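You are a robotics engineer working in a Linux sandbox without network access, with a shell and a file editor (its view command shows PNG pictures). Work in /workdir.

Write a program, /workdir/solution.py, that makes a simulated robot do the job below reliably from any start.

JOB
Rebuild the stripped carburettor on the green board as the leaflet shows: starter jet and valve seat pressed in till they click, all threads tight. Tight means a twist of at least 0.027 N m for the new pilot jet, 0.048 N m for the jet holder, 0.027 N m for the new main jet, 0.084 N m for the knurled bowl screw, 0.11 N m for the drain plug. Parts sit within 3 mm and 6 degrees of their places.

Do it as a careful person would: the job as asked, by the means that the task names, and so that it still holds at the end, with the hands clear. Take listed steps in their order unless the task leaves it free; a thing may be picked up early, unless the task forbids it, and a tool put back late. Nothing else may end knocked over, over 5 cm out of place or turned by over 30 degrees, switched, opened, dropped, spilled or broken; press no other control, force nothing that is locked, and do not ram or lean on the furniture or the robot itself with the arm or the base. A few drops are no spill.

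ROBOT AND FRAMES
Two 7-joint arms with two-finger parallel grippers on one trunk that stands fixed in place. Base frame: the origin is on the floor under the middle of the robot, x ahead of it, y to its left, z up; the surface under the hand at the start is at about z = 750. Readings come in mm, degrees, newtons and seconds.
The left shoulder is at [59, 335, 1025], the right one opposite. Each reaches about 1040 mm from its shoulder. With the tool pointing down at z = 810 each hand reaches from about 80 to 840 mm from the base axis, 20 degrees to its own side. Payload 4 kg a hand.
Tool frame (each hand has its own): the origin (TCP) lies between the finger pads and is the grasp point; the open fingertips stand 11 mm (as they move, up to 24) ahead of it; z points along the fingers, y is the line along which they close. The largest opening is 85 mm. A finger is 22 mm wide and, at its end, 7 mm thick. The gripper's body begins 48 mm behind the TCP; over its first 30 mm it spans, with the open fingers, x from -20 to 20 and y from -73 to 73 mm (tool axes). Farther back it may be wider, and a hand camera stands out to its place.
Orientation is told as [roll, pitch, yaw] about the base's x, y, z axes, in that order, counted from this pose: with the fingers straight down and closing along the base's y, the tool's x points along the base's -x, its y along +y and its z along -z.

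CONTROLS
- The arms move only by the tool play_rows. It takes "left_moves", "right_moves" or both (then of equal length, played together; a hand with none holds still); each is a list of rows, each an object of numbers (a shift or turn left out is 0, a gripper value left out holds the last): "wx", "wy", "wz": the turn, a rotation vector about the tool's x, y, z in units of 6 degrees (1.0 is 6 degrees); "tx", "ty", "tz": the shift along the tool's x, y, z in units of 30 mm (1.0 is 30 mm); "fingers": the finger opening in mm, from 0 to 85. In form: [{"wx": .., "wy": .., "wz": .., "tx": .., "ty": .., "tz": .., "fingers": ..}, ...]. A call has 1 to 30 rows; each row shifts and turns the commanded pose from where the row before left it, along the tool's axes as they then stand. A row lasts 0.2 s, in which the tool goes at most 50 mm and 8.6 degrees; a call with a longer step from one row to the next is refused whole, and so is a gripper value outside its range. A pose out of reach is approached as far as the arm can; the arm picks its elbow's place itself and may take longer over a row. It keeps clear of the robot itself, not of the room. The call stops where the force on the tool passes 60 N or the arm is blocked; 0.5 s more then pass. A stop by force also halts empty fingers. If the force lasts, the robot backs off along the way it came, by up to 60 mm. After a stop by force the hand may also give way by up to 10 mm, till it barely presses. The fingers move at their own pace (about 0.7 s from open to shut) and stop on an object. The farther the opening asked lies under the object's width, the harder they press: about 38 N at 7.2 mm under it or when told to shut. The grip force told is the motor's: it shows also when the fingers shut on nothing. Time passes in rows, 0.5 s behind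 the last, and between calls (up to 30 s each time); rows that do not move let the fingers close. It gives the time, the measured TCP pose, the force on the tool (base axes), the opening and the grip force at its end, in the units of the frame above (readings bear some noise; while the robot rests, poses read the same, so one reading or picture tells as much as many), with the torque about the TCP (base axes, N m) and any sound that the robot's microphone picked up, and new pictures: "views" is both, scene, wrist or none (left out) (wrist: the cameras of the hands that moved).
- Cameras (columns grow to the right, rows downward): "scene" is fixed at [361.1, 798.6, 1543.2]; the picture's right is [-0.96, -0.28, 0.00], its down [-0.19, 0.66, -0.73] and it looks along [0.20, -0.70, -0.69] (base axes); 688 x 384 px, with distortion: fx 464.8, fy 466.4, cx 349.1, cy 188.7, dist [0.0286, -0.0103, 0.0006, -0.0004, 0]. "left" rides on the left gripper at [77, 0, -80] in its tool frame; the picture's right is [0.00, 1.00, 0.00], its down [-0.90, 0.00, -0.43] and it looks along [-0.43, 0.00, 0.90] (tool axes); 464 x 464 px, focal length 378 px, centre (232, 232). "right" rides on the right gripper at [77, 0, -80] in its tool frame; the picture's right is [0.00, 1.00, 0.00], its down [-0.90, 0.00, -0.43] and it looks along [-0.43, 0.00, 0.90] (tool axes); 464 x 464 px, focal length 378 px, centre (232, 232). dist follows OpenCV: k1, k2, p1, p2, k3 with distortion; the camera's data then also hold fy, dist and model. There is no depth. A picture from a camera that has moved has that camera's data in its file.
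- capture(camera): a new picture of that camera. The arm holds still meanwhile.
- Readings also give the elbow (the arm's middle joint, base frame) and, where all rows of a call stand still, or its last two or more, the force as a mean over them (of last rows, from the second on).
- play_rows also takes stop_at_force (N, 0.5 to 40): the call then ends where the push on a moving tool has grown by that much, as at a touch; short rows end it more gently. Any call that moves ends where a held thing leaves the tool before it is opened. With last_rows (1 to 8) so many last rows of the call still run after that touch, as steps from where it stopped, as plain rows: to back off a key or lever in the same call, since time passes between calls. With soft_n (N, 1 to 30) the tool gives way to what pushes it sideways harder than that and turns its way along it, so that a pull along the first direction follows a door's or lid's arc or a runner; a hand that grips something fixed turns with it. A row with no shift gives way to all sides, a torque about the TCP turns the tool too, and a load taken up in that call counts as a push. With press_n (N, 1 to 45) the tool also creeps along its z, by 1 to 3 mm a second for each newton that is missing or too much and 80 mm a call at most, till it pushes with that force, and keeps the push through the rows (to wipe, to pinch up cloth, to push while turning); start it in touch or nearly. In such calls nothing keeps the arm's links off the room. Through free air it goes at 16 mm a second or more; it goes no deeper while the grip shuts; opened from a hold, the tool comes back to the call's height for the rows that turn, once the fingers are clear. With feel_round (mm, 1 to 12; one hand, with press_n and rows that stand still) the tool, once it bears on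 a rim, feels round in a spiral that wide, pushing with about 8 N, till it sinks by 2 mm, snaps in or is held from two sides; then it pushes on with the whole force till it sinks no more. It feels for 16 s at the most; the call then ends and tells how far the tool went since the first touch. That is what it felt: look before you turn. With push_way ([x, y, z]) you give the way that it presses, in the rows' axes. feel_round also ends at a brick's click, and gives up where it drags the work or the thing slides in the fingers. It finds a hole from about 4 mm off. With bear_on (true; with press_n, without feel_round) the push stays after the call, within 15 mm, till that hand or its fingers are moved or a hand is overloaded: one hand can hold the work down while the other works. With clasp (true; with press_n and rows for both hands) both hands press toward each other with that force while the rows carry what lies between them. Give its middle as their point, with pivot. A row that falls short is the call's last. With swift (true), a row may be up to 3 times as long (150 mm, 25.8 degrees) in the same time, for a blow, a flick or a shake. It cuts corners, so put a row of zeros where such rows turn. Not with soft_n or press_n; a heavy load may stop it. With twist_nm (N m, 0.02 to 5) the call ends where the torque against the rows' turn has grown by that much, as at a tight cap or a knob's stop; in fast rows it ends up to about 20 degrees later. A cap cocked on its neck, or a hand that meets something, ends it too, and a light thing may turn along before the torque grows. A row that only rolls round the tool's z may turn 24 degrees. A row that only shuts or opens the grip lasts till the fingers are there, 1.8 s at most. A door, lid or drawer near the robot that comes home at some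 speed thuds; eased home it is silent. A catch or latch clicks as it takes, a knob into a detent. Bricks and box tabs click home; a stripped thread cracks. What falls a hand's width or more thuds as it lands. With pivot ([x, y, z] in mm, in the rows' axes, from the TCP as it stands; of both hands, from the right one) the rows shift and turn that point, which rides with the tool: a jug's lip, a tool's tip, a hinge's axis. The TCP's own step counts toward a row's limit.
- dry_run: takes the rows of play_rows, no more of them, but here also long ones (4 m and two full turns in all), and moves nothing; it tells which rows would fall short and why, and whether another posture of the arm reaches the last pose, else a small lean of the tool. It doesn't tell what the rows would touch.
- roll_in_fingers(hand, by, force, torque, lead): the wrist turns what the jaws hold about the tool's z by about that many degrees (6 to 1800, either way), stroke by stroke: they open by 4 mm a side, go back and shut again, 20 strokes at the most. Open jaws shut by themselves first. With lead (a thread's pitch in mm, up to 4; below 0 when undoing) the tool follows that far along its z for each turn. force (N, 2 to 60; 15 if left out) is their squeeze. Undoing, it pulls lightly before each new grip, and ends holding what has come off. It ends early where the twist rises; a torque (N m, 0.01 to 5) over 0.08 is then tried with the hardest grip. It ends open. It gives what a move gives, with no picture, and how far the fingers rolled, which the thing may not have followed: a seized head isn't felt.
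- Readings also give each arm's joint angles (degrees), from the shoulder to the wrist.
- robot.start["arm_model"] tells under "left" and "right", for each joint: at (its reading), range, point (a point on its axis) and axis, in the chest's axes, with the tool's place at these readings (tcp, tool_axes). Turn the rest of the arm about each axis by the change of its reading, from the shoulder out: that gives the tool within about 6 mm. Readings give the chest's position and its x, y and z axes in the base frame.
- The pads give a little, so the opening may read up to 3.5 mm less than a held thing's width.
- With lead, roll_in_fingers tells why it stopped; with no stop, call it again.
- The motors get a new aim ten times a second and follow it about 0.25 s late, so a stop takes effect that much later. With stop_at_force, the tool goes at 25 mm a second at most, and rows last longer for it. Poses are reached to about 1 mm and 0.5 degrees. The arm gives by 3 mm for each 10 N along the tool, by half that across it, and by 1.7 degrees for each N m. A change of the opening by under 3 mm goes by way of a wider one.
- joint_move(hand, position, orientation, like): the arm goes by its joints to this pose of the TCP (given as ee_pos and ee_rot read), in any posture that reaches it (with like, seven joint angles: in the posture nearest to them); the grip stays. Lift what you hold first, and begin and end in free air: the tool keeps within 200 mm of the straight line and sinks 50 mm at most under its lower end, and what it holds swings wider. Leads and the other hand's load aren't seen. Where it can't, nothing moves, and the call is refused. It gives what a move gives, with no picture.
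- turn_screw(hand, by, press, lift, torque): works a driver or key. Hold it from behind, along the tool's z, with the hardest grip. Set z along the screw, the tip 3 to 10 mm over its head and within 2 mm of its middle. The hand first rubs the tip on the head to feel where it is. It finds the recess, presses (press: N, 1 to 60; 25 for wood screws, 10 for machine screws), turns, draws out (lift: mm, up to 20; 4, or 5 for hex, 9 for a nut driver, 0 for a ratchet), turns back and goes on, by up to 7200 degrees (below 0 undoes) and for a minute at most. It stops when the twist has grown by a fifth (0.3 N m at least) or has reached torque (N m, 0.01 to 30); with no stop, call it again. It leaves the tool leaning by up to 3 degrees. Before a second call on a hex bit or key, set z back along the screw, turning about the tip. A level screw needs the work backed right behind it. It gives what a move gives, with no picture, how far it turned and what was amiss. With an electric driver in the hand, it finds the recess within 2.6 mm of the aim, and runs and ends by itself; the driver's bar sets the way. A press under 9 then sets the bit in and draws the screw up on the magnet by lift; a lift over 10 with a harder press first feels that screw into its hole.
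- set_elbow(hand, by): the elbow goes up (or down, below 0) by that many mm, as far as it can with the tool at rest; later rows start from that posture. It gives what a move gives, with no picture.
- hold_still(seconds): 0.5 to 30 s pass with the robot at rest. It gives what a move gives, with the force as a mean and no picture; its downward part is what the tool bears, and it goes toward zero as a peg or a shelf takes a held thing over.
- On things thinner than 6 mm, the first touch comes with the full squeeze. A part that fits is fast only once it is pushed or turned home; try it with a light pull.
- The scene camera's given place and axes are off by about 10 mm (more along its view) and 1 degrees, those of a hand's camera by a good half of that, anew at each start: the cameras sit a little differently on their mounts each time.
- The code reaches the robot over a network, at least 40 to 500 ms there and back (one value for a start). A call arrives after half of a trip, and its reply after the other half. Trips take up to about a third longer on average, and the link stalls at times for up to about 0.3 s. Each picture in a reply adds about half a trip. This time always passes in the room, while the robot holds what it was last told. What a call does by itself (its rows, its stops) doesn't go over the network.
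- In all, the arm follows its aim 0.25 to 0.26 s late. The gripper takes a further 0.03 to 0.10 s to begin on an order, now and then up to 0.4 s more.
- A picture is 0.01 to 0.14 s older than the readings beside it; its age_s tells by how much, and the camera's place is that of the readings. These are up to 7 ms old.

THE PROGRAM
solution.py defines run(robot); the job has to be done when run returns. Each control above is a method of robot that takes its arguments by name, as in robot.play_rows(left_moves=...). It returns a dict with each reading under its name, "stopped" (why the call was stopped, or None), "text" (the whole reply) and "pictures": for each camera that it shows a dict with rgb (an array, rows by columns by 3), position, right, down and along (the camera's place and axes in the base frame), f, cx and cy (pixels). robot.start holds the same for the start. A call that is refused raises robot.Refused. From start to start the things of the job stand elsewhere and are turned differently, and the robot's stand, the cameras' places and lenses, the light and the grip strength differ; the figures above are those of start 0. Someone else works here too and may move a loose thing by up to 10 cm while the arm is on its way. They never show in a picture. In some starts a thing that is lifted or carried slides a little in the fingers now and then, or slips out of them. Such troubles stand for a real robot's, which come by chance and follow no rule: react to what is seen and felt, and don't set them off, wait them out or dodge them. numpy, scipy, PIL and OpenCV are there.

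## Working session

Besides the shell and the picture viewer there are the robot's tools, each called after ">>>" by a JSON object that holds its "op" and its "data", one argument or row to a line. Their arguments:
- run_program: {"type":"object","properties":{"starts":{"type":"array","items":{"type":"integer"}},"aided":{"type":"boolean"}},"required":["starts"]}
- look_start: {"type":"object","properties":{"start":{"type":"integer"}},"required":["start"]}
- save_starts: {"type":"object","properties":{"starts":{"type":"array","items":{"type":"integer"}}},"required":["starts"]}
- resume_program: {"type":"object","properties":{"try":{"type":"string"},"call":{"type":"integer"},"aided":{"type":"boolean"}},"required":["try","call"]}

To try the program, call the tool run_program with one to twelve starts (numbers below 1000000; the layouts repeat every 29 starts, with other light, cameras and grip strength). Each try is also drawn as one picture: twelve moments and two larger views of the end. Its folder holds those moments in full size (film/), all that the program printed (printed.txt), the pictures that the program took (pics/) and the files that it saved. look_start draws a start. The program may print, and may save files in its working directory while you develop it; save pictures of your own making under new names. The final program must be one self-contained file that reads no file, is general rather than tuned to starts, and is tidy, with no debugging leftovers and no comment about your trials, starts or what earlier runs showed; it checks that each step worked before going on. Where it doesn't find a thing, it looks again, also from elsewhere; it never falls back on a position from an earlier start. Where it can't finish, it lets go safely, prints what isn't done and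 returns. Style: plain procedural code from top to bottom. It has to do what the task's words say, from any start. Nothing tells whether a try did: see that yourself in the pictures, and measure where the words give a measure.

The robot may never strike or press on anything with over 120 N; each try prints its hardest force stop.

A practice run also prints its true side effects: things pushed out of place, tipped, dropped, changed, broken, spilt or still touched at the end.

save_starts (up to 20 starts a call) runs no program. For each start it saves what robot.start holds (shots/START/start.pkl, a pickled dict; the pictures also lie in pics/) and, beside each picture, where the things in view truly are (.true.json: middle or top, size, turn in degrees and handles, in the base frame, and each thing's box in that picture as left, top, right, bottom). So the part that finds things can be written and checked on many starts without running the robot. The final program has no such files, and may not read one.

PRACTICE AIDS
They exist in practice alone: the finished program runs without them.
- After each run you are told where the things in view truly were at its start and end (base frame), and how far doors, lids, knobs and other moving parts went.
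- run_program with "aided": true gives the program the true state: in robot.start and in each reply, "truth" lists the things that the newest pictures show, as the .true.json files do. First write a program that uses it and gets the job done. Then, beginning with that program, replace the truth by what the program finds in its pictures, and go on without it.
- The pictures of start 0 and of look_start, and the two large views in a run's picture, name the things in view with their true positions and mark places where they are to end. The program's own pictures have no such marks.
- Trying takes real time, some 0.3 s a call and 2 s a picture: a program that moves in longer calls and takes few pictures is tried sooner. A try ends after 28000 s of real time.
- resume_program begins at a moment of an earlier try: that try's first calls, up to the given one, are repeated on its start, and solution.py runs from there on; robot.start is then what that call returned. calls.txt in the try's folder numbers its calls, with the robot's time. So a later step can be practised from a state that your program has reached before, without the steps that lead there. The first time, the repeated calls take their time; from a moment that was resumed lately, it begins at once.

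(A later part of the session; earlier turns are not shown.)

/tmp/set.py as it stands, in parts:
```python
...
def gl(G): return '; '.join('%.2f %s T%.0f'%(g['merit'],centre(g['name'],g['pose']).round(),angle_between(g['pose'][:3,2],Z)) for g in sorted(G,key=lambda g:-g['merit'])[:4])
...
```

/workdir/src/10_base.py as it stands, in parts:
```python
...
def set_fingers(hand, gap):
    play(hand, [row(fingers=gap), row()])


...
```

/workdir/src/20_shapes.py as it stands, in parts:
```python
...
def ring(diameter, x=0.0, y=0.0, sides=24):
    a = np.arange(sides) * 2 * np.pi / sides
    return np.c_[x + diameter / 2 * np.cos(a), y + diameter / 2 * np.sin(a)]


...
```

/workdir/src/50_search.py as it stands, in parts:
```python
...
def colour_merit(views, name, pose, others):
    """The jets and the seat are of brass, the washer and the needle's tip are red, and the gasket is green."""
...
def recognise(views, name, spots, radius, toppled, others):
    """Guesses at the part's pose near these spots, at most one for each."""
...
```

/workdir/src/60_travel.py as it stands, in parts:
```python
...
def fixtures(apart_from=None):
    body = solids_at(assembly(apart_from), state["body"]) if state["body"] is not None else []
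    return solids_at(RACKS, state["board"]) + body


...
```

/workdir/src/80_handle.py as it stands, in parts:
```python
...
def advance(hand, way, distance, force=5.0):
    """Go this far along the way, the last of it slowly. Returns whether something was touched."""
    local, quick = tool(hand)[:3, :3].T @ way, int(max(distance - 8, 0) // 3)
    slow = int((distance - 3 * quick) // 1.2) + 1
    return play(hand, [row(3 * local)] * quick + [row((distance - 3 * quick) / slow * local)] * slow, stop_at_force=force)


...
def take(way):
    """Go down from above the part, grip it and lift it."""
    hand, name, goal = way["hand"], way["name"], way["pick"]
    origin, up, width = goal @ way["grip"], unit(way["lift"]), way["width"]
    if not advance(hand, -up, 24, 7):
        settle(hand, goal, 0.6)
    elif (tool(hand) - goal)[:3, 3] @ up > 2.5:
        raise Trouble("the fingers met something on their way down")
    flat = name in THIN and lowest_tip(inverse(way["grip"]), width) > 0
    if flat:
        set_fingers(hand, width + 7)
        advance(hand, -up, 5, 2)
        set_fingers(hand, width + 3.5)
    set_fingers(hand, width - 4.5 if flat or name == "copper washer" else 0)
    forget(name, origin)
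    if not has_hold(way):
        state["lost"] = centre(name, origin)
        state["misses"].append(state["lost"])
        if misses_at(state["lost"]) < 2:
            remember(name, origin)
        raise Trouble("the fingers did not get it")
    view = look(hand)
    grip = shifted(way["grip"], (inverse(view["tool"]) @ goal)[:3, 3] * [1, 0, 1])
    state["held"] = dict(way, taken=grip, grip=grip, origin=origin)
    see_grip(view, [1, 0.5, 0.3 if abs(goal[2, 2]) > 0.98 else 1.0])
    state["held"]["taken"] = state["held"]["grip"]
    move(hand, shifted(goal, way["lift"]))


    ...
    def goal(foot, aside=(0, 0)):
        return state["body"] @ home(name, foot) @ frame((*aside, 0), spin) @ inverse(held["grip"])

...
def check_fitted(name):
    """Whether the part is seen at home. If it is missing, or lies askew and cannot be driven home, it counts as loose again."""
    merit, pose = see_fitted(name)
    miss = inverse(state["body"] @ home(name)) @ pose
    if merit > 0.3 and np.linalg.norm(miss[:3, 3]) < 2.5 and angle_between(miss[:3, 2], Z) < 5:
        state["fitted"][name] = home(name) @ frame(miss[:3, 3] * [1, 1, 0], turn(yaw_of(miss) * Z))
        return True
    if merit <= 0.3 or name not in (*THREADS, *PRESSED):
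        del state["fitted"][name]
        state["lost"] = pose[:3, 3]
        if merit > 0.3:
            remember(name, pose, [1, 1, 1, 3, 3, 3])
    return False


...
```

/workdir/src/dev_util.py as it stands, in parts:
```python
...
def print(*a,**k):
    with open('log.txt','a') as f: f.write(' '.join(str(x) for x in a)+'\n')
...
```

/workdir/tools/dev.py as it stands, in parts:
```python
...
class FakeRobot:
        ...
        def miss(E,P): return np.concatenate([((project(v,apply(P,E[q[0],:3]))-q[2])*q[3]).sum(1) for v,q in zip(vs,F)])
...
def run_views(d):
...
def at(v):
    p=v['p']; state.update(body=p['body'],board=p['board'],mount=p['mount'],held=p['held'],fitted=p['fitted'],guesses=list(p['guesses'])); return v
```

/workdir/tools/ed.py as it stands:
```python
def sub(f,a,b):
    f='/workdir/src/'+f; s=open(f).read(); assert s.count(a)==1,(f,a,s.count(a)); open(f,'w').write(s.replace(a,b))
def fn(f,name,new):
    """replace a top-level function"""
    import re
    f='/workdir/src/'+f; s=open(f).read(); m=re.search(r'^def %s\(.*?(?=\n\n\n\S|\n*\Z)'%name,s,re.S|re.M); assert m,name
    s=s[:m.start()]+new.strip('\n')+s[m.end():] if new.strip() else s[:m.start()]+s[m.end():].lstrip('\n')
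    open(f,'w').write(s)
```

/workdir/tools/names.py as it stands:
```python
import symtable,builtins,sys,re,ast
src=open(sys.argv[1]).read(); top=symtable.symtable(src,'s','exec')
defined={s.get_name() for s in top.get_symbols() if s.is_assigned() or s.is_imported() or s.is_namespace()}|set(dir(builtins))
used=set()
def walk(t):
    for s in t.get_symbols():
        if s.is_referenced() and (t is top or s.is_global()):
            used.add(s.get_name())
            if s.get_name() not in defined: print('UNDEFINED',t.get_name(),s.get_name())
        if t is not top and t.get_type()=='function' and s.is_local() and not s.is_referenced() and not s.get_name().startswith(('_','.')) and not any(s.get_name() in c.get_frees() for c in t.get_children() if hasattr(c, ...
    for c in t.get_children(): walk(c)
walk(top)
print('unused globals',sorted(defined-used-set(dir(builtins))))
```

```bash
cd /workdir; cat src/10_base.py; for s in 478 441; do W=200 ./lg $s | grep -E "corner|RESULT|TAKE"; done
```

```text
"""Rebuild the stripped carburettor as its leaflet shows. Lengths are in mm, angles in degrees."""
from functools import cache
from itertools import chain, compress, product

import cv2
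import numpy as np
from scipy import ndimage
from scipy.spatial import ConvexHull
from scipy.spatial.transform import Rotation

HANDS = ("left", "right")
SIDE = {"left": 1.0, "right": -1.0}
X, Y, Z = np.eye(3)
TOOL_DOWN = np.diag([-1.0, 1.0, -1.0])
CAMERA_PLACE = np.array([77.0, 0.0, -80.0])
CAMERA_AXES = np.array([[0, 1, 0], [-0.9026, 0, -0.4305], [-0.4305, 0, 0.9026]]).T
UPPER_ARM, FOREARM, WRIST_TO_TCP = 420.0, 315.0, 309.5
ARM_REACH = 724.0
BENCH_Z = 750.0
BOARD_Z = 762.0
SAFE_Z = 938.0

state = {}


class Trouble(Exception):
    """A step did not work."""


# ---------------------------------------------------------------- geometry

def unit(v):
    return np.asarray(v, float) / np.linalg.norm(v)


def turn(vector):
    """The rotation matrix for a rotation vector in degrees."""
    return Rotation.from_rotvec(np.asarray(vector, float), degrees=True).as_matrix()


def turn_of(matrix):
    return Rotation.from_matrix(matrix).as_rotvec(degrees=True)


def align(a, b):
    """The least rotation that takes direction a to direction b."""
    axis = np.cross(a, b)
    size = np.linalg.norm(axis)
    if size < 1e-9:
        return np.eye(3) if np.dot(a, b) > 0 else turn(180 * unit(np.cross(a, [0.6, 0.8, 0.1])))
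    return turn(axis / size * np.degrees(np.arctan2(size, np.dot(a, b))))


def angle_between(a, b):
    return float(np.degrees(np.arccos(np.clip(np.dot(unit(a), unit(b)), -1, 1))))


def heading(v):
    return float(np.degrees(np.arctan2(v[1], v[0])))


def wrap(angle, period=360.0):
    return (angle + period / 2) % period - period / 2


def frame(position=(0, 0, 0), rotation=np.eye(3)):
    pose = np.eye(4)
    pose[:3, :3], pose[:3, 3] = rotation, position
    return pose


def shifted(pose, shift):
    return frame(pose[:3, 3] + shift, pose[:3, :3])


def turned(pose, vector, point):
    """The pose after a turn about this point."""
    rotation = turn(vector)
    return frame(point + rotation @ (pose[:3, 3] - point), rotation @ pose[:3, :3])


def apply(pose, points):
    return np.asarray(points, float) @ pose[:3, :3].T + pose[:3, 3]


def inverse(pose):
    return frame(-pose[:3, :3].T @ pose[:3, 3], pose[:3, :3].T)


def pointing_down(yaw, lean=0.0):
    """Tool axes at this yaw, leaning about the closing axis (above 0 lifts the camera)."""
    return turn(yaw * Z) @ turn(lean * Y) @ TOOL_DOWN


def yaw_of(pose):
    return heading(pose[:3, 1]) - 90


def fingertip(opening):
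    """How far the fingertips stand ahead of the TCP."""
    return float(np.sqrt(57.15 ** 2 - (opening / 2 - 5.5) ** 2) - 32.7)


def lowest_tip(pose, opening):
    """The height of the fingertips' lowest corner when the tool is at this pose."""
    return float(apply(pose, [(x, y, fingertip(opening)) for x in (-11, 11) for y in (-opening / 2, opening / 2)])[:, 2].min())


# ---------------------------------------------------------------- arms

def call(name, **arguments):
    try:
        reply = getattr(state["robot"], name)(**arguments)
    except state["robot"].Refused as refusal:
        raise Trouble(f"{name} was refused: {refusal}") from refusal
    if "left_ee_pos" in reply:
        state["now"] = reply
    heard = str(reply.get("heard", ""))
    state["unlatched"] += heard.count("pop") - heard.count("snap")
    return reply


def tool(hand):
    now = state["now"]
    axes = Rotation.from_euler("xyz", now[hand + "_ee_rot"], degrees=True).as_matrix() @ TOOL_DOWN
    return frame(now[hand + "_ee_pos"], axes)


def opening(hand):
    return state["now"][hand + "_gripper_width"]


def from_shoulder(hand, pose):
    return apply(pose, -WRIST_TO_TCP * Z) - state["shoulder"][hand]


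def stretch(hand, pose):
    return float(np.linalg.norm(from_shoulder(hand, pose)))


def nearest_hand(point):
    return min(HANDS, key=lambda hand: np.linalg.norm(point - state["shoulder"][hand]))


def wrist_turn(hand, pose):
    """The tool's yaw within the wrist's range, 0 to 360: at both ends the camera faces the shoulder."""
    return (yaw_of(pose) - heading(from_shoulder(hand, pose))) % 360


def present_wrist_turn(hand):
    by_joint = 180 - SIDE[hand] * state["now"][hand + "_joint angles"][6]
    return by_joint + wrap(wrist_turn(hand, tool(hand)) - by_joint)


def wrist_bend(hand, pose):
    """With the elbow up: the angle from the forearm to the tool, and how far that bend is out of the arm's plane."""
    way, span = unit(from_shoulder(hand, pose)), stretch(hand, pose)
    along = (UPPER_ARM ** 2 - FOREARM ** 2 + span ** 2) / (2 * span)
    forearm = (span - along) * way - np.sqrt(max(UPPER_ARM ** 2 - along ** 2, 0)) * unit(Z - way[2] * way)
    return angle_between(forearm, pose[:3, 2]), angle_between(np.cross(forearm, pose[:3, 2]), np.cross(Z, way))


def reachable(hand, pose, spare=0.0):
    if not 290 <= stretch(hand, pose) <= ARM_REACH - spare or abs(wrist_turn(hand, pose) - 180) > 168:
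        return False
    bend, twist = wrist_bend(hand, pose)
    return pose[2, 2] < -0.99 or (18 < bend < 108 and twist < 100)


def leaned(hand, pose, point=None):
    """The pose, leaned outward about the point (or the TCP) as far as the arm needs to reach it."""
    point = pose[:3, 3] if point is None else point
    axis = unit(np.cross(point - state["shoulder"][hand], Z))
    for lean in range(46):
        result = turned(pose, lean * axis, point)
        if stretch(hand, result) <= ARM_REACH - 2:
            break
    return result


def row(shift=(0, 0, 0), rotation=(0, 0, 0), fingers=None):
    values = np.r_[np.asarray(shift) / 30, np.asarray(rotation) / 6]
    result = dict(zip(("tx", "ty", "tz", "wx", "wy", "wz"), map(float, values)))
    if fingers is not None:
        result["fingers"] = float(np.clip(fingers, 0, 85))
    return result


def way_through(hand, poses, step):
    """Poses a row apart along straight lines; the tool turns the way that the wrist's range allows."""
    way, wrist = [tool(hand)], present_wrist_turn(hand)
    for end in poses:
        start = way[-1]
        spin = wrap(yaw_of(end) - yaw_of(start))
        wrist += spin - wrap(heading(from_shoulder(hand, end)) - heading(from_shoulder(hand, start)))
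        if abs(spin) >= 5:
            spin, wrist = spin + wrist_turn(hand, end) - wrist, wrist_turn(hand, end)
        shift, lean = end[:3, 3] - start[:3, 3], turn_of(align(start[:3, 2], end[:3, 2]))
        roll = wrap(heading(end[:3, 0] @ turn(lean) @ start[:3, :3]) + spin) - spin
        count = int(max(np.linalg.norm(shift) / step, np.hypot(roll, np.linalg.norm(lean)) / 8.3)) + 1
        way += [frame(start[:3, 3] + s * shift, turn(s * lean) @ start[:3, :3] @ turn(s * roll * Z))
                for s in np.linspace(0, 1, count + 1)[1:]]
    return way


def play(hand, rows, **options):
    """Play the rows. Returns whether they ended at a touch or twist that the options ask for."""
    for first in range(0, len(rows), 30):
        stopped = call("play_rows", **{hand + "_moves": rows[first:first + 30]}, **options)["stopped"]
        if stopped and not options:
            raise Trouble(stopped)
        if stopped:
            return True
    return False


def move(hand, *poses, step=45.0, fingers=None, first=()):
    way = way_through(hand, poses, step)
    steps = [inverse(a) @ b for a, b in zip(way, way[1:])]
    play(hand, [*first] + [row(s[:3, 3], turn_of(s[:3, :3]), fingers) for s in steps])


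def settle(hand, goal, tolerance=0.6):
    """Correct the tool's pose till it is at the goal. The joints stick a little, so later corrections are smaller."""
    for share in (1.0, 0.7, 0.5, 0.0):
        miss = inverse(tool(hand)) @ goal
        shift, rotation = miss[:3, 3], turn_of(miss[:3, :3])
        if max(np.linalg.norm(shift), np.linalg.norm(rotation)) < (tolerance if share else 3):
            return
        share = 1.0 if np.linalg.norm(shift) > 2.5 else share
        move(hand, tool(hand) @ frame(share * shift, turn(share * rotation)))
    if np.linalg.norm(tool(hand)[:3, 3] - goal[:3, 3]) > 3:
        raise Trouble("the arm does not reach its goal")


def set_fingers(hand, gap):
    play(hand, [row(fingers=gap), row()])


def begin(robot):
    chest = np.array(robot.start["chest position"])
    state.update(robot=robot, now=robot.start, busy=None, held=None, lost=None, turned=0.0, unlatched=0, body=None, fitted={},
                 guesses=[], misses=[], calibration={},
                 offsets={hand: [] for hand in HANDS}, mount={hand: np.zeros(6) for hand in HANDS},
                 shoulder={hand: chest + [59.0, 335.0 * SIDE[hand], 0.0] for hand in HANDS})
 87.4 TAKE float needle right hover 0.46 cost 15.5 lean 6 u 130 grip [4.5 0. 33.] -> relay [434.4 -39.6 763.2]
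 90.7 corner->true centre fwd 17.8 side -8.8 up 1.3 corner z 756.7 (([411., -9., 758.]), 21, -169.0)
 92.8 RESULT got 1.0
 111.7 TAKE float needle right hover 0.48 cost 9.4 lean 21 u 66 grip [-6.5 -0. 32.1] -> relay [438.4 -46.5 765.5]
 115.8 corner->true centre fwd 18.7 side -0.4 up 6.8 corner z 763.2 (([435., -40., 770.]), 0, 178.0)
 117.9 RESULT got 0.0
 148.8 TAKE float needle right hover 0.44 cost 7.1 lean 68 u 48 grip [-6.5 -0. 32.1] -> relay [434.4 -39.6 763.]
 154.5 corner->true centre fwd -0.0 side -0.1 up 0.7 corner z 763.3 (([434., -40., 764.]), 90, -151.0)
 156.6 RESULT got 1.0
 176.2 TAKE float needle right hover 0.69 cost 9.4 lean 21 u 173 grip [-6.5 -0. 32.1] -> relay [440.6 -44.7 765.5]
 180.3 corner->true centre fwd 19.2 side 0.1 up 7.3 corner z 762.7 (([434., -39., 770.]), 0, -170.0)
 182.5 RESULT got 0.0
 210.7 TAKE float needle right hover 0.43 cost 7.4 lean 69 u 75 grip [-6.5 -0. 32.1] -> relay [434.4 -39.6 763.]
 214.8 corner->true centre fwd 0.7 side -0.4 up 0.9 corner z 763.1 (([435., -39., 764.]), 90, 49.0)
 216.9 RESULT got 1.0
 239.5 TAKE float needle right hover 0.53 cost 9.5 lean 21 u 82 grip [-6.5 -0. 32.1] -> relay [442. -42.3 765.5]
 245.2 corner->true centre fwd 18.4 side 0.1 up 6.4 corner z 763.6 (([434., -40., 770.]), 0, -104.0)
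 247.3 RESULT got 0.0
 280.6 TAKE float needle right hover 0.51 cost 7.7 lean 70 u 89 grip [-6.5 -0. 32.1] -> relay [434.4 -39.6 763.]
 285.0 corner->true centre fwd -0.7 side -2.5 up 1.1 corner z 762.9 (([434., -41., 764.]), 90, -109.0)
 287.4 RESULT got 1.0
 306.4 TAKE float needle right hover 0.44 cost 9.2 lean 21 u 82 grip [-6.5 -0. 32.1] -> relay [440.6 -44.7 765.5]
 309.8 corner->true centre fwd 18.9 side 0.1 up 7.0 corner z 763.0 (([436., -41., 770.]), 0, -12.0)
 312.4 RESULT got 0.0
 340.0 TAKE float needle right hover 0.43 cost 7.9 lean 70 u 74 grip [-6.5 -0. 32.1] -> relay [434.4 -39.6 763.]
 346.0 corner->true centre fwd 2.0 side -0.3 up 0.9 corner z 763.1 (([434., -40., 764.]), 90, 49.0)
 348.1 RESULT got 1.0
 369.2 TAKE float needle right hover 0.46 cost 9.4 lean 21 u 82 grip [-6.5 -0. 32.1] -> relay [440.6 -44.7 765.5]
 372.6 corner->true centre fwd 19.1 side -0.5 up 6.8 corner z 763.2 (([435., -40., 770.]), 0, 141.0)
 374.7 RESULT got 0.0
 405.1 TAKE float needle right hover 0.38 cost 7.5 lean 70 u 77 grip [-6.5 -0. 32.1] -> relay [434.4 -39.6 763.]
 410.9 corner->true centre fwd 1.5 side -0.6 up 1.5 corner z 762.5 (([435., -39., 764.]), 90, -128.0)
 413.0 RESULT got 1.0
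 434.8 TAKE float needle right hover 0.41 cost 9.5 lean 21 u 82 grip [-6.5 -0. 32.1] -> relay [440.6 -44.7 765.5]
 438.1 corner->true centre fwd 18.9 side 1.0 up 6.8 corner z 763.2 (([435., -39., 770.]), 0, -82.0)
 440.4 RESULT got 0.0
 471.0 TAKE float needle right hover 0.53 cost 7.1 lean 68 u 59 grip [-6.5 -0. 32.1] -> relay [434.4 -39.6 763.]
 475.2 corner->true centre fwd 0.5 side -0.6 up 0.9 corner z 763.1 (([434., -39., 764.]), 90, -132.0)
 477.4 RESULT got 1.0
 498.9 TAKE float needle right hover 0.50 cost 9.4 lean 21 u 82 grip [-6.5 -0. 32.1] -> relay [442. -42.3 765.5]
 503.0 corner->true centre fwd 19.0 side -0.2 up 6.6 corner z 763.4 (([436., -39., 770.]), 0, -8.0)
 505.2 RESULT got 0.0
 536.0 TAKE float needle right hover 0.41 cost 6.9 lean 68 u 93 grip [-6.5 -0. 32.1] -> relay [434.4 -39.6 763.]
 542.4 corner->true centre fwd 0.8 side 1.1 up 0.4 corner z 763.6 (([435., -39., 764.]), 90, 70.0)
 545.3 RESULT got 1.0
 566.7 TAKE float needle right hover 0.62 cost 9.0 lean 21 u 97 grip [-6.5 -0. 32.1] -> relay [442. -42.3 765.5]
 572.6 corner->true centre fwd 17.6 side 0.4 up 7.2 corner z 762.8 (([434., -39., 770.]), 0, 147.0)
 574.7 RESULT got 0.0
 606.8 TAKE float needle right hover 0.39 cost 7.3 lean 69 u 89 grip [-6.5 -0. 32.1] -> relay [434.4 -39.6 763.]
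 613.5 corner->true centre fwd -0.1 side 0.4 up 0.5 corner z 763.5 (([434., -39., 764.]), 90, -110.0)
 616.4 RESULT got 1.0
 92.9 TAKE float needle left hover 0.61 cost 9.7 lean 21 u 244 grip [-6.5 -0. 32.1] -> relay [542.8 -155. 765.5]
 99.0 corner->true centre fwd 18.4 side 0.9 up 7.2 corner z 750.8 (([565., 317., 758.]), 0, 7.0)
 101.4 RESULT got 0.0
 150.1 TAKE float needle right hover 0.46 cost 7.1 lean 0 u 154 grip [10.6 0. 22.9] -> relay [541. -104.9 765.5]
 156.4 corner->true centre fwd 0.9 side 13.2 up 0.4 corner z 763.6 (([536., -156., 764.]), 90, -90.0)
 157.8 RESULT trouble the fingers did not get it
 215.2 TAKE float needle right hover 0.54 cost 7.4 lean 1 u 151 grip [10.6 0. 22.9] -> relay [542.3 -107.3 765.5]
 220.4 corner->true centre fwd 8.6 side 0.6 up 1.2 corner z 762.8 (([537., -154., 764.]), 90, -97.0)
 222.8 RESULT got 0.0
 275.6 TAKE float needle left hover -0.04 cost 7.5 lean 69 u 96 grip [6.5 0. 32.1] -> relay [534.8 -110. 763.]
 281.8 corner->true centre fwd 0.7 side -0.3 up 1.4 corner z 762.6 (([535., -109., 764.]), 90, -70.0)
 284.5 RESULT got 1.0
 319.5 TAKE float needle right hover 0.48 cost 9.9 lean 21 u 274 grip [6.5 0. 32.1] -> relay [542.3 -112.8 765.5]
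 324.0 corner->true centre fwd 19.3 side -0.4 up 7.2 corner z 762.8 (([537., -110., 770.]), 0, -3.0)
 326.4 RESULT got 0.0
 371.1 TAKE float needle left hover 0.61 cost 12.4 lean 21 u 36 grip [-1. 0. 27.2] -> relay [541. -104.9 765.5]
 377.4 corner->true centre fwd 3.9 side 0.4 up 0.8 corner z 763.2 (([534., -107., 764.]), 90, 72.0)
 378.7 RESULT trouble the fingers did not get it
 446.6 TAKE float needle right hover 0.46 cost 6.8 lean 69 u 94 grip [-6.5 -0. 32.1] -> relay [534.8 -110. 763.]
 450.1 corner->true centre fwd -0.1 side -1.1 up 0.8 corner z 763.2 (([532., -111., 764.]), 90, -108.0)
 452.5 RESULT got 1.0
 477.6 TAKE float needle right hover 0.63 cost 9.1 lean 21 u 147 grip [-6.5 -0. 32.1] -> relay [542.3 -112.8 765.5]
 483.6 corner->true centre fwd 18.9 side -1.5 up 7.6 corner z 762.4 (([535., -108., 770.]), 0, -70.0)
 486.0 RESULT got 0.0
 524.0 TAKE float needle right hover 0.53 cost 7.3 lean 69 u 94 grip [-6.5 -0. 32.1] -> relay [534.8 -110. 763.]
 530.0 corner->true centre fwd 0.7 side 0.3 up 0.5 corner z 763.5 (([537., -110., 764.]), 90, -108.0)
 532.4 RESULT got 1.0
 566.8 TAKE float needle left hover 0.66 cost 10.5 lean 21 u 84 grip [-6.5 -0. 32.1] -> relay [541. -104.9 765.5]
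 572.0 corner->true centre fwd 19.5 side 0.3 up 6.8 corner z 763.2 (([537., -110., 770.]), 0, -114.0)
 574.4 RESULT got 0.0
 634.4 TAKE float needle left hover 0.10 cost 7.4 lean 69 u 103 grip [6.5 0. 32.1] -> relay [534.8 -110. 763.]
 640.6 corner->true centre fwd 2.0 side -0.1 up 1.5 corner z 762.5 (([534., -109., 764.]), 90, 128.0)
 643.0 RESULT got 1.0
```

```bash
cd /workdir; export OMP_NUM_THREADS=1 OPENBLAS_NUM_THREADS=1; cat > /tmp/e2.py <<'E'
exec(open('/workdir/tools/ed.py').read())
sub('80_handle.py','''        set_fingers(hand, width + 3.5)
    set_fingers(hand, width - 4.5''','''        set_fingers(hand, width + 3.5)
    elif width < 8 and abs(origin[2, 2]) < 0.5 and goal[2, 2] < -0.7:
        advance(hand, -up, 1.5, 2)
    set_fingers(hand, width - 4.5''')
sub('80_handle.py','''    """Go down from above the part, grip it and lift it."""''','''    """Go down from above the part, grip it and lift it. For a flat or slim lying part, the fingers feel for the ground."""''')
sub('80_handle.py','''    if merit > 0.3 and np.linalg.norm(miss[:3, 3]) < 2.5 and''','''    off = np.linalg.norm(miss[:3, 3] * [1, 1, 0.6 if name == "copper washer" else 1])
    if merit > 0.3 and off < 2.5 and''')
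E
python3 /tmp/e2.py; ./mk dev_log; cat > /tmp/n27.py <<'E'
exec(open('/tmp/set.py').read())
V=run_views(449); at(V[74])
def red2(view,L=21):
    if "redness" not in view:
        r, g, b = np.moveaxis(view["smooth"], -1, 0)
        red = np.maximum(r - g - 0.7 * np.maximum(g - b, 0), 0) / (r + g + 0.2)
        h=L//2
        lines=[cv2.line(np.zeros((L,L),np.uint8),(h+round(x),h+round(y)),(h-round(x),h-round(y)),1) for x,y in ring(h,sides=24)[:12]]
        view["redness"] = np.minimum(np.min([cv2.morphologyEx(red, cv2.MORPH_TOPHAT, l) for l in lines],0), 0.12)
    return view["redness"]
ims=[]
for f in (redness,red2):
    redness=f
    for a,c in ((73,[666.5,-54.5,752.5]),(75,[666.5,-54.5,752.5]),(77,[666.5,-54.5,752.5]),(74,[666.5,-54.5,752.5]),(76,[666.5,-54.5,752.5]),(21,[412,-8,758.])):
        vs=V[a:a+2]; c=np.array(c)
        for v in vs: v.pop('redness',None)
        G=recognise(vs,N,[c],6,1,fixtures()); print(a,gl(G),G and colour_merit(vs,N,G[0]['pose'],fixtures()))
    ims.append(np.hstack([np.uint8(2000*f(V[i])) for i in (74,76,21)]))
ims.append(np.hstack([np.uint8(255*V[i]['smooth'].mean(2)) for i in (74,76,21)]))
cv2.imwrite('/tmp/a.png',np.vstack(ims))
E
grep -n "def ring" -A6 src/20_shapes.py; python3 /tmp/n27.py
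```

```text
6:def ring(diameter, x=0.0, y=0.0, sides=24):
7-    a = np.arange(sides) * 2 * np.pi / sides
8-    return np.c_[x + diameter / 2 * np.cos(a), y + diameter / 2 * np.sin(a)]
9-
10-
11-def hexagon(across_flats):
12-    return ring(across_flats / np.cos(np.pi / 6), sides=6)
73  []
75 0.38 [670. -56. 758.] T21 0.10236107640796237
77 0.42 [666. -54. 752.] T90 0.13564919012564197
74 0.39 [665. -56. 752.] T90 0.14999999999999997
76 0.38 [667. -55. 752.] T90 0.14999999999999997
21 0.44 [411.  -9. 757.] T23 0.0518439268624341
73  []
75 0.31 [670. -56. 758.] T21 0.035748379649939356
77 0.27 [670. -54. 753.] T90 0.01953801755551937
74 0.35 [667. -55. 752.] T90 0.14999999999999997
76 0.38 [667. -55. 752.] T90 0.1467152891335663
21 0.41 [411.  -9. 757.] T23 0.028590228822496202
```

View /tmp/a.png

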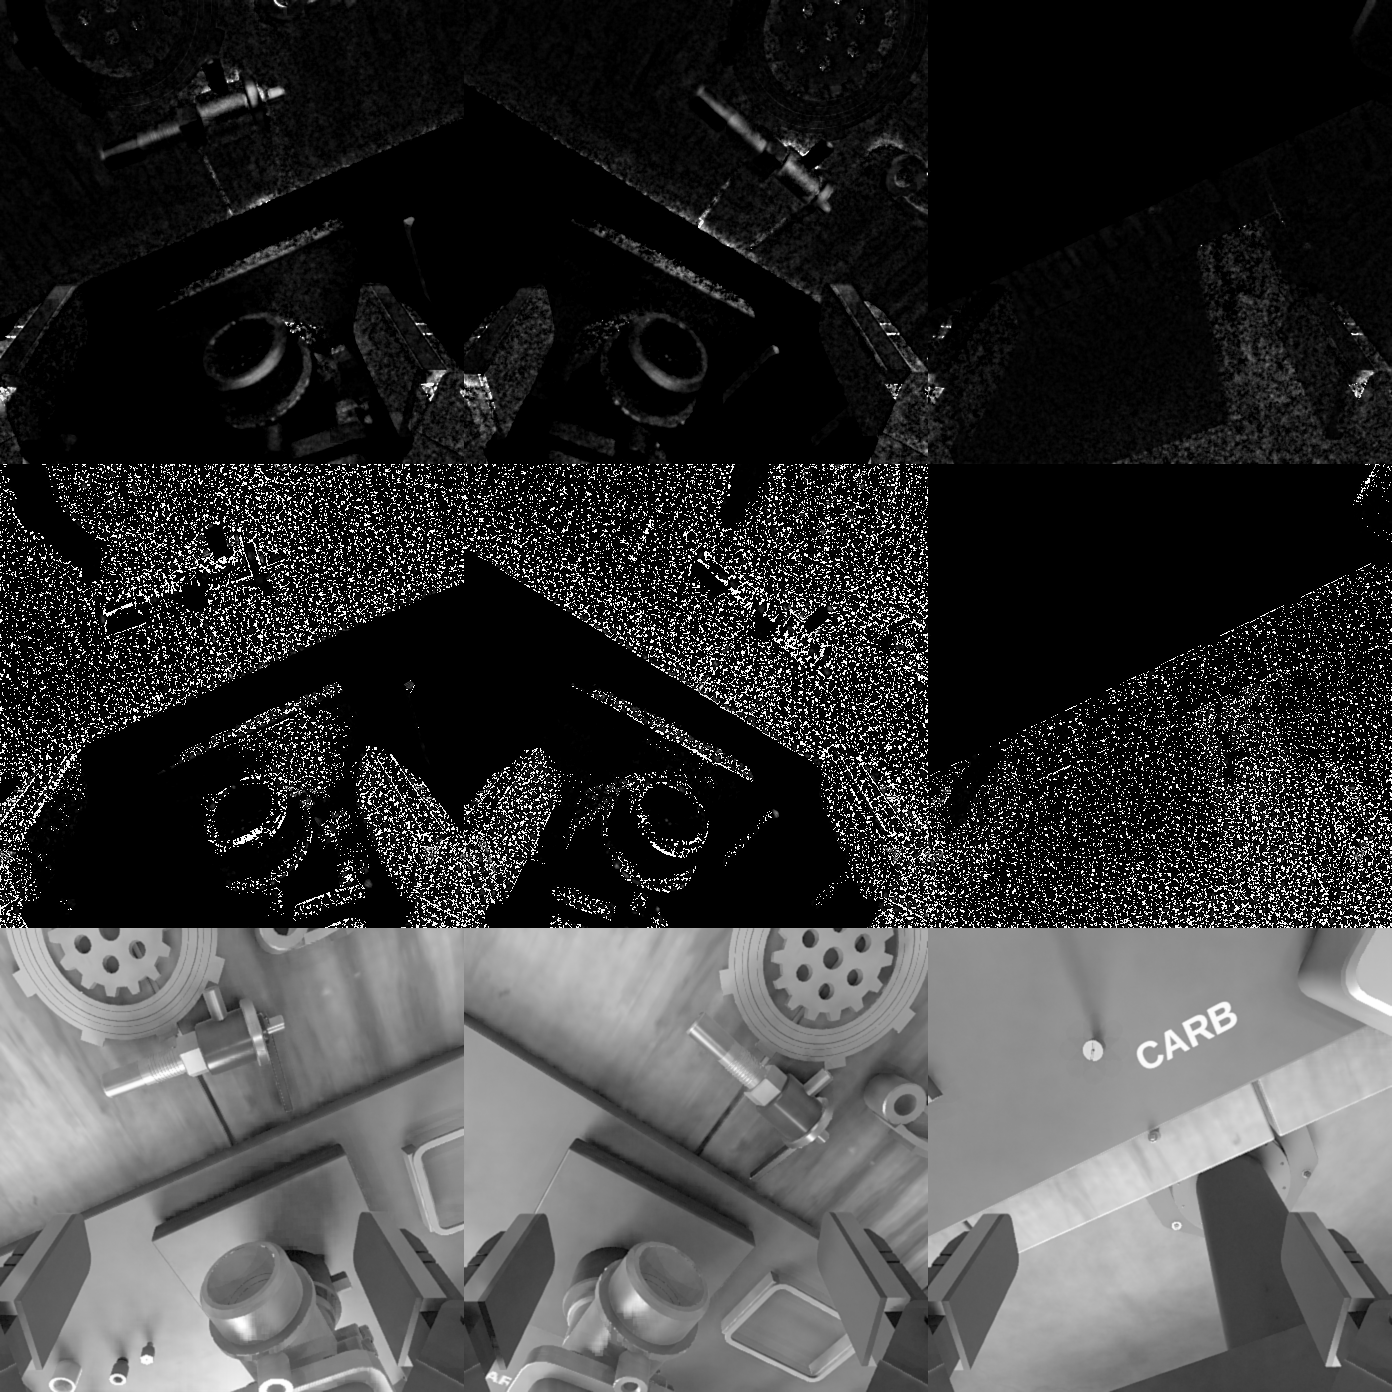

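```bash
cd /workdir; export OMP_NUM_THREADS=1 OPENBLAS_NUM_THREADS=1; ./mk; python3 tools/names.py solution.py; timeout 500 python3 tools/mock.py "[0]" 2>&1 | tail -20
```

```text
unused local lowest_tip opening
unused local move fingers
unused local begin chest
unused local mark normal
unused local mark spacing
unused local rounded_box low
unused local rounded_box high
unused local rounded_box eighth
unused local rounded_box normals
unused local finger_blocks tip
unused local finger_blocks half
unused local sights moved
unused local finger_sights view
unused local finger_sights mount
unused local finger_sights gap
unused local sights pose
unused local sights mounts
unused local peaks level
unused local seen_around aside
unused local red_tip points
unused local red_tip solids
unused local ways_to_rest edge_way
unused local showing others
unused local colour_at points
unused local recognise radius
unused local recognise step
unused local recognise blur
unused local search sure
unused local search near
unused local body_from_survey shape
unused local body_from_survey near
unused local assembly apart_from
unused local loose_solids apart_from
unused local survey inset
unused local survey yaw
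unused local look_closely distance
unused local look_closely solids
unused local look_closely azimuth
unused local look_closely present
unused local look_closely farther
unused local look_closely lean
unused local forget name
unused local forget pose
unused local inspect toppled
unused local spins pose
unused local both_ways name
unused local fitting_holds width
unused local fitting_holds offset
unused local ways_between name
unused local ways_between grip
unused local ways_between cost
unused local ways_between details
unused local plan_toppling place
unused local plan_lying place
unused local plan_plucking place
unused local plan_body_move left
unused local plan_body_move spin
unused local carry_body hold
unused local press_on top
unused local press_on solids
unused local fit_at_place final
unused globals ['rounded_box', 'run']
0 starter  True 28s; pilot je True 201s; valve se True 28s; jet hold True 81s; main jet True 79s; float ne True 20s; jet baff True 20s; twin flo True 23s; gasket True 27s; float bo True 26s; first sc True 88s; second s True 87s; copper w True 26s; drain pl True 75s; intake c True 23s calls 371 t 839 cpu 5
```

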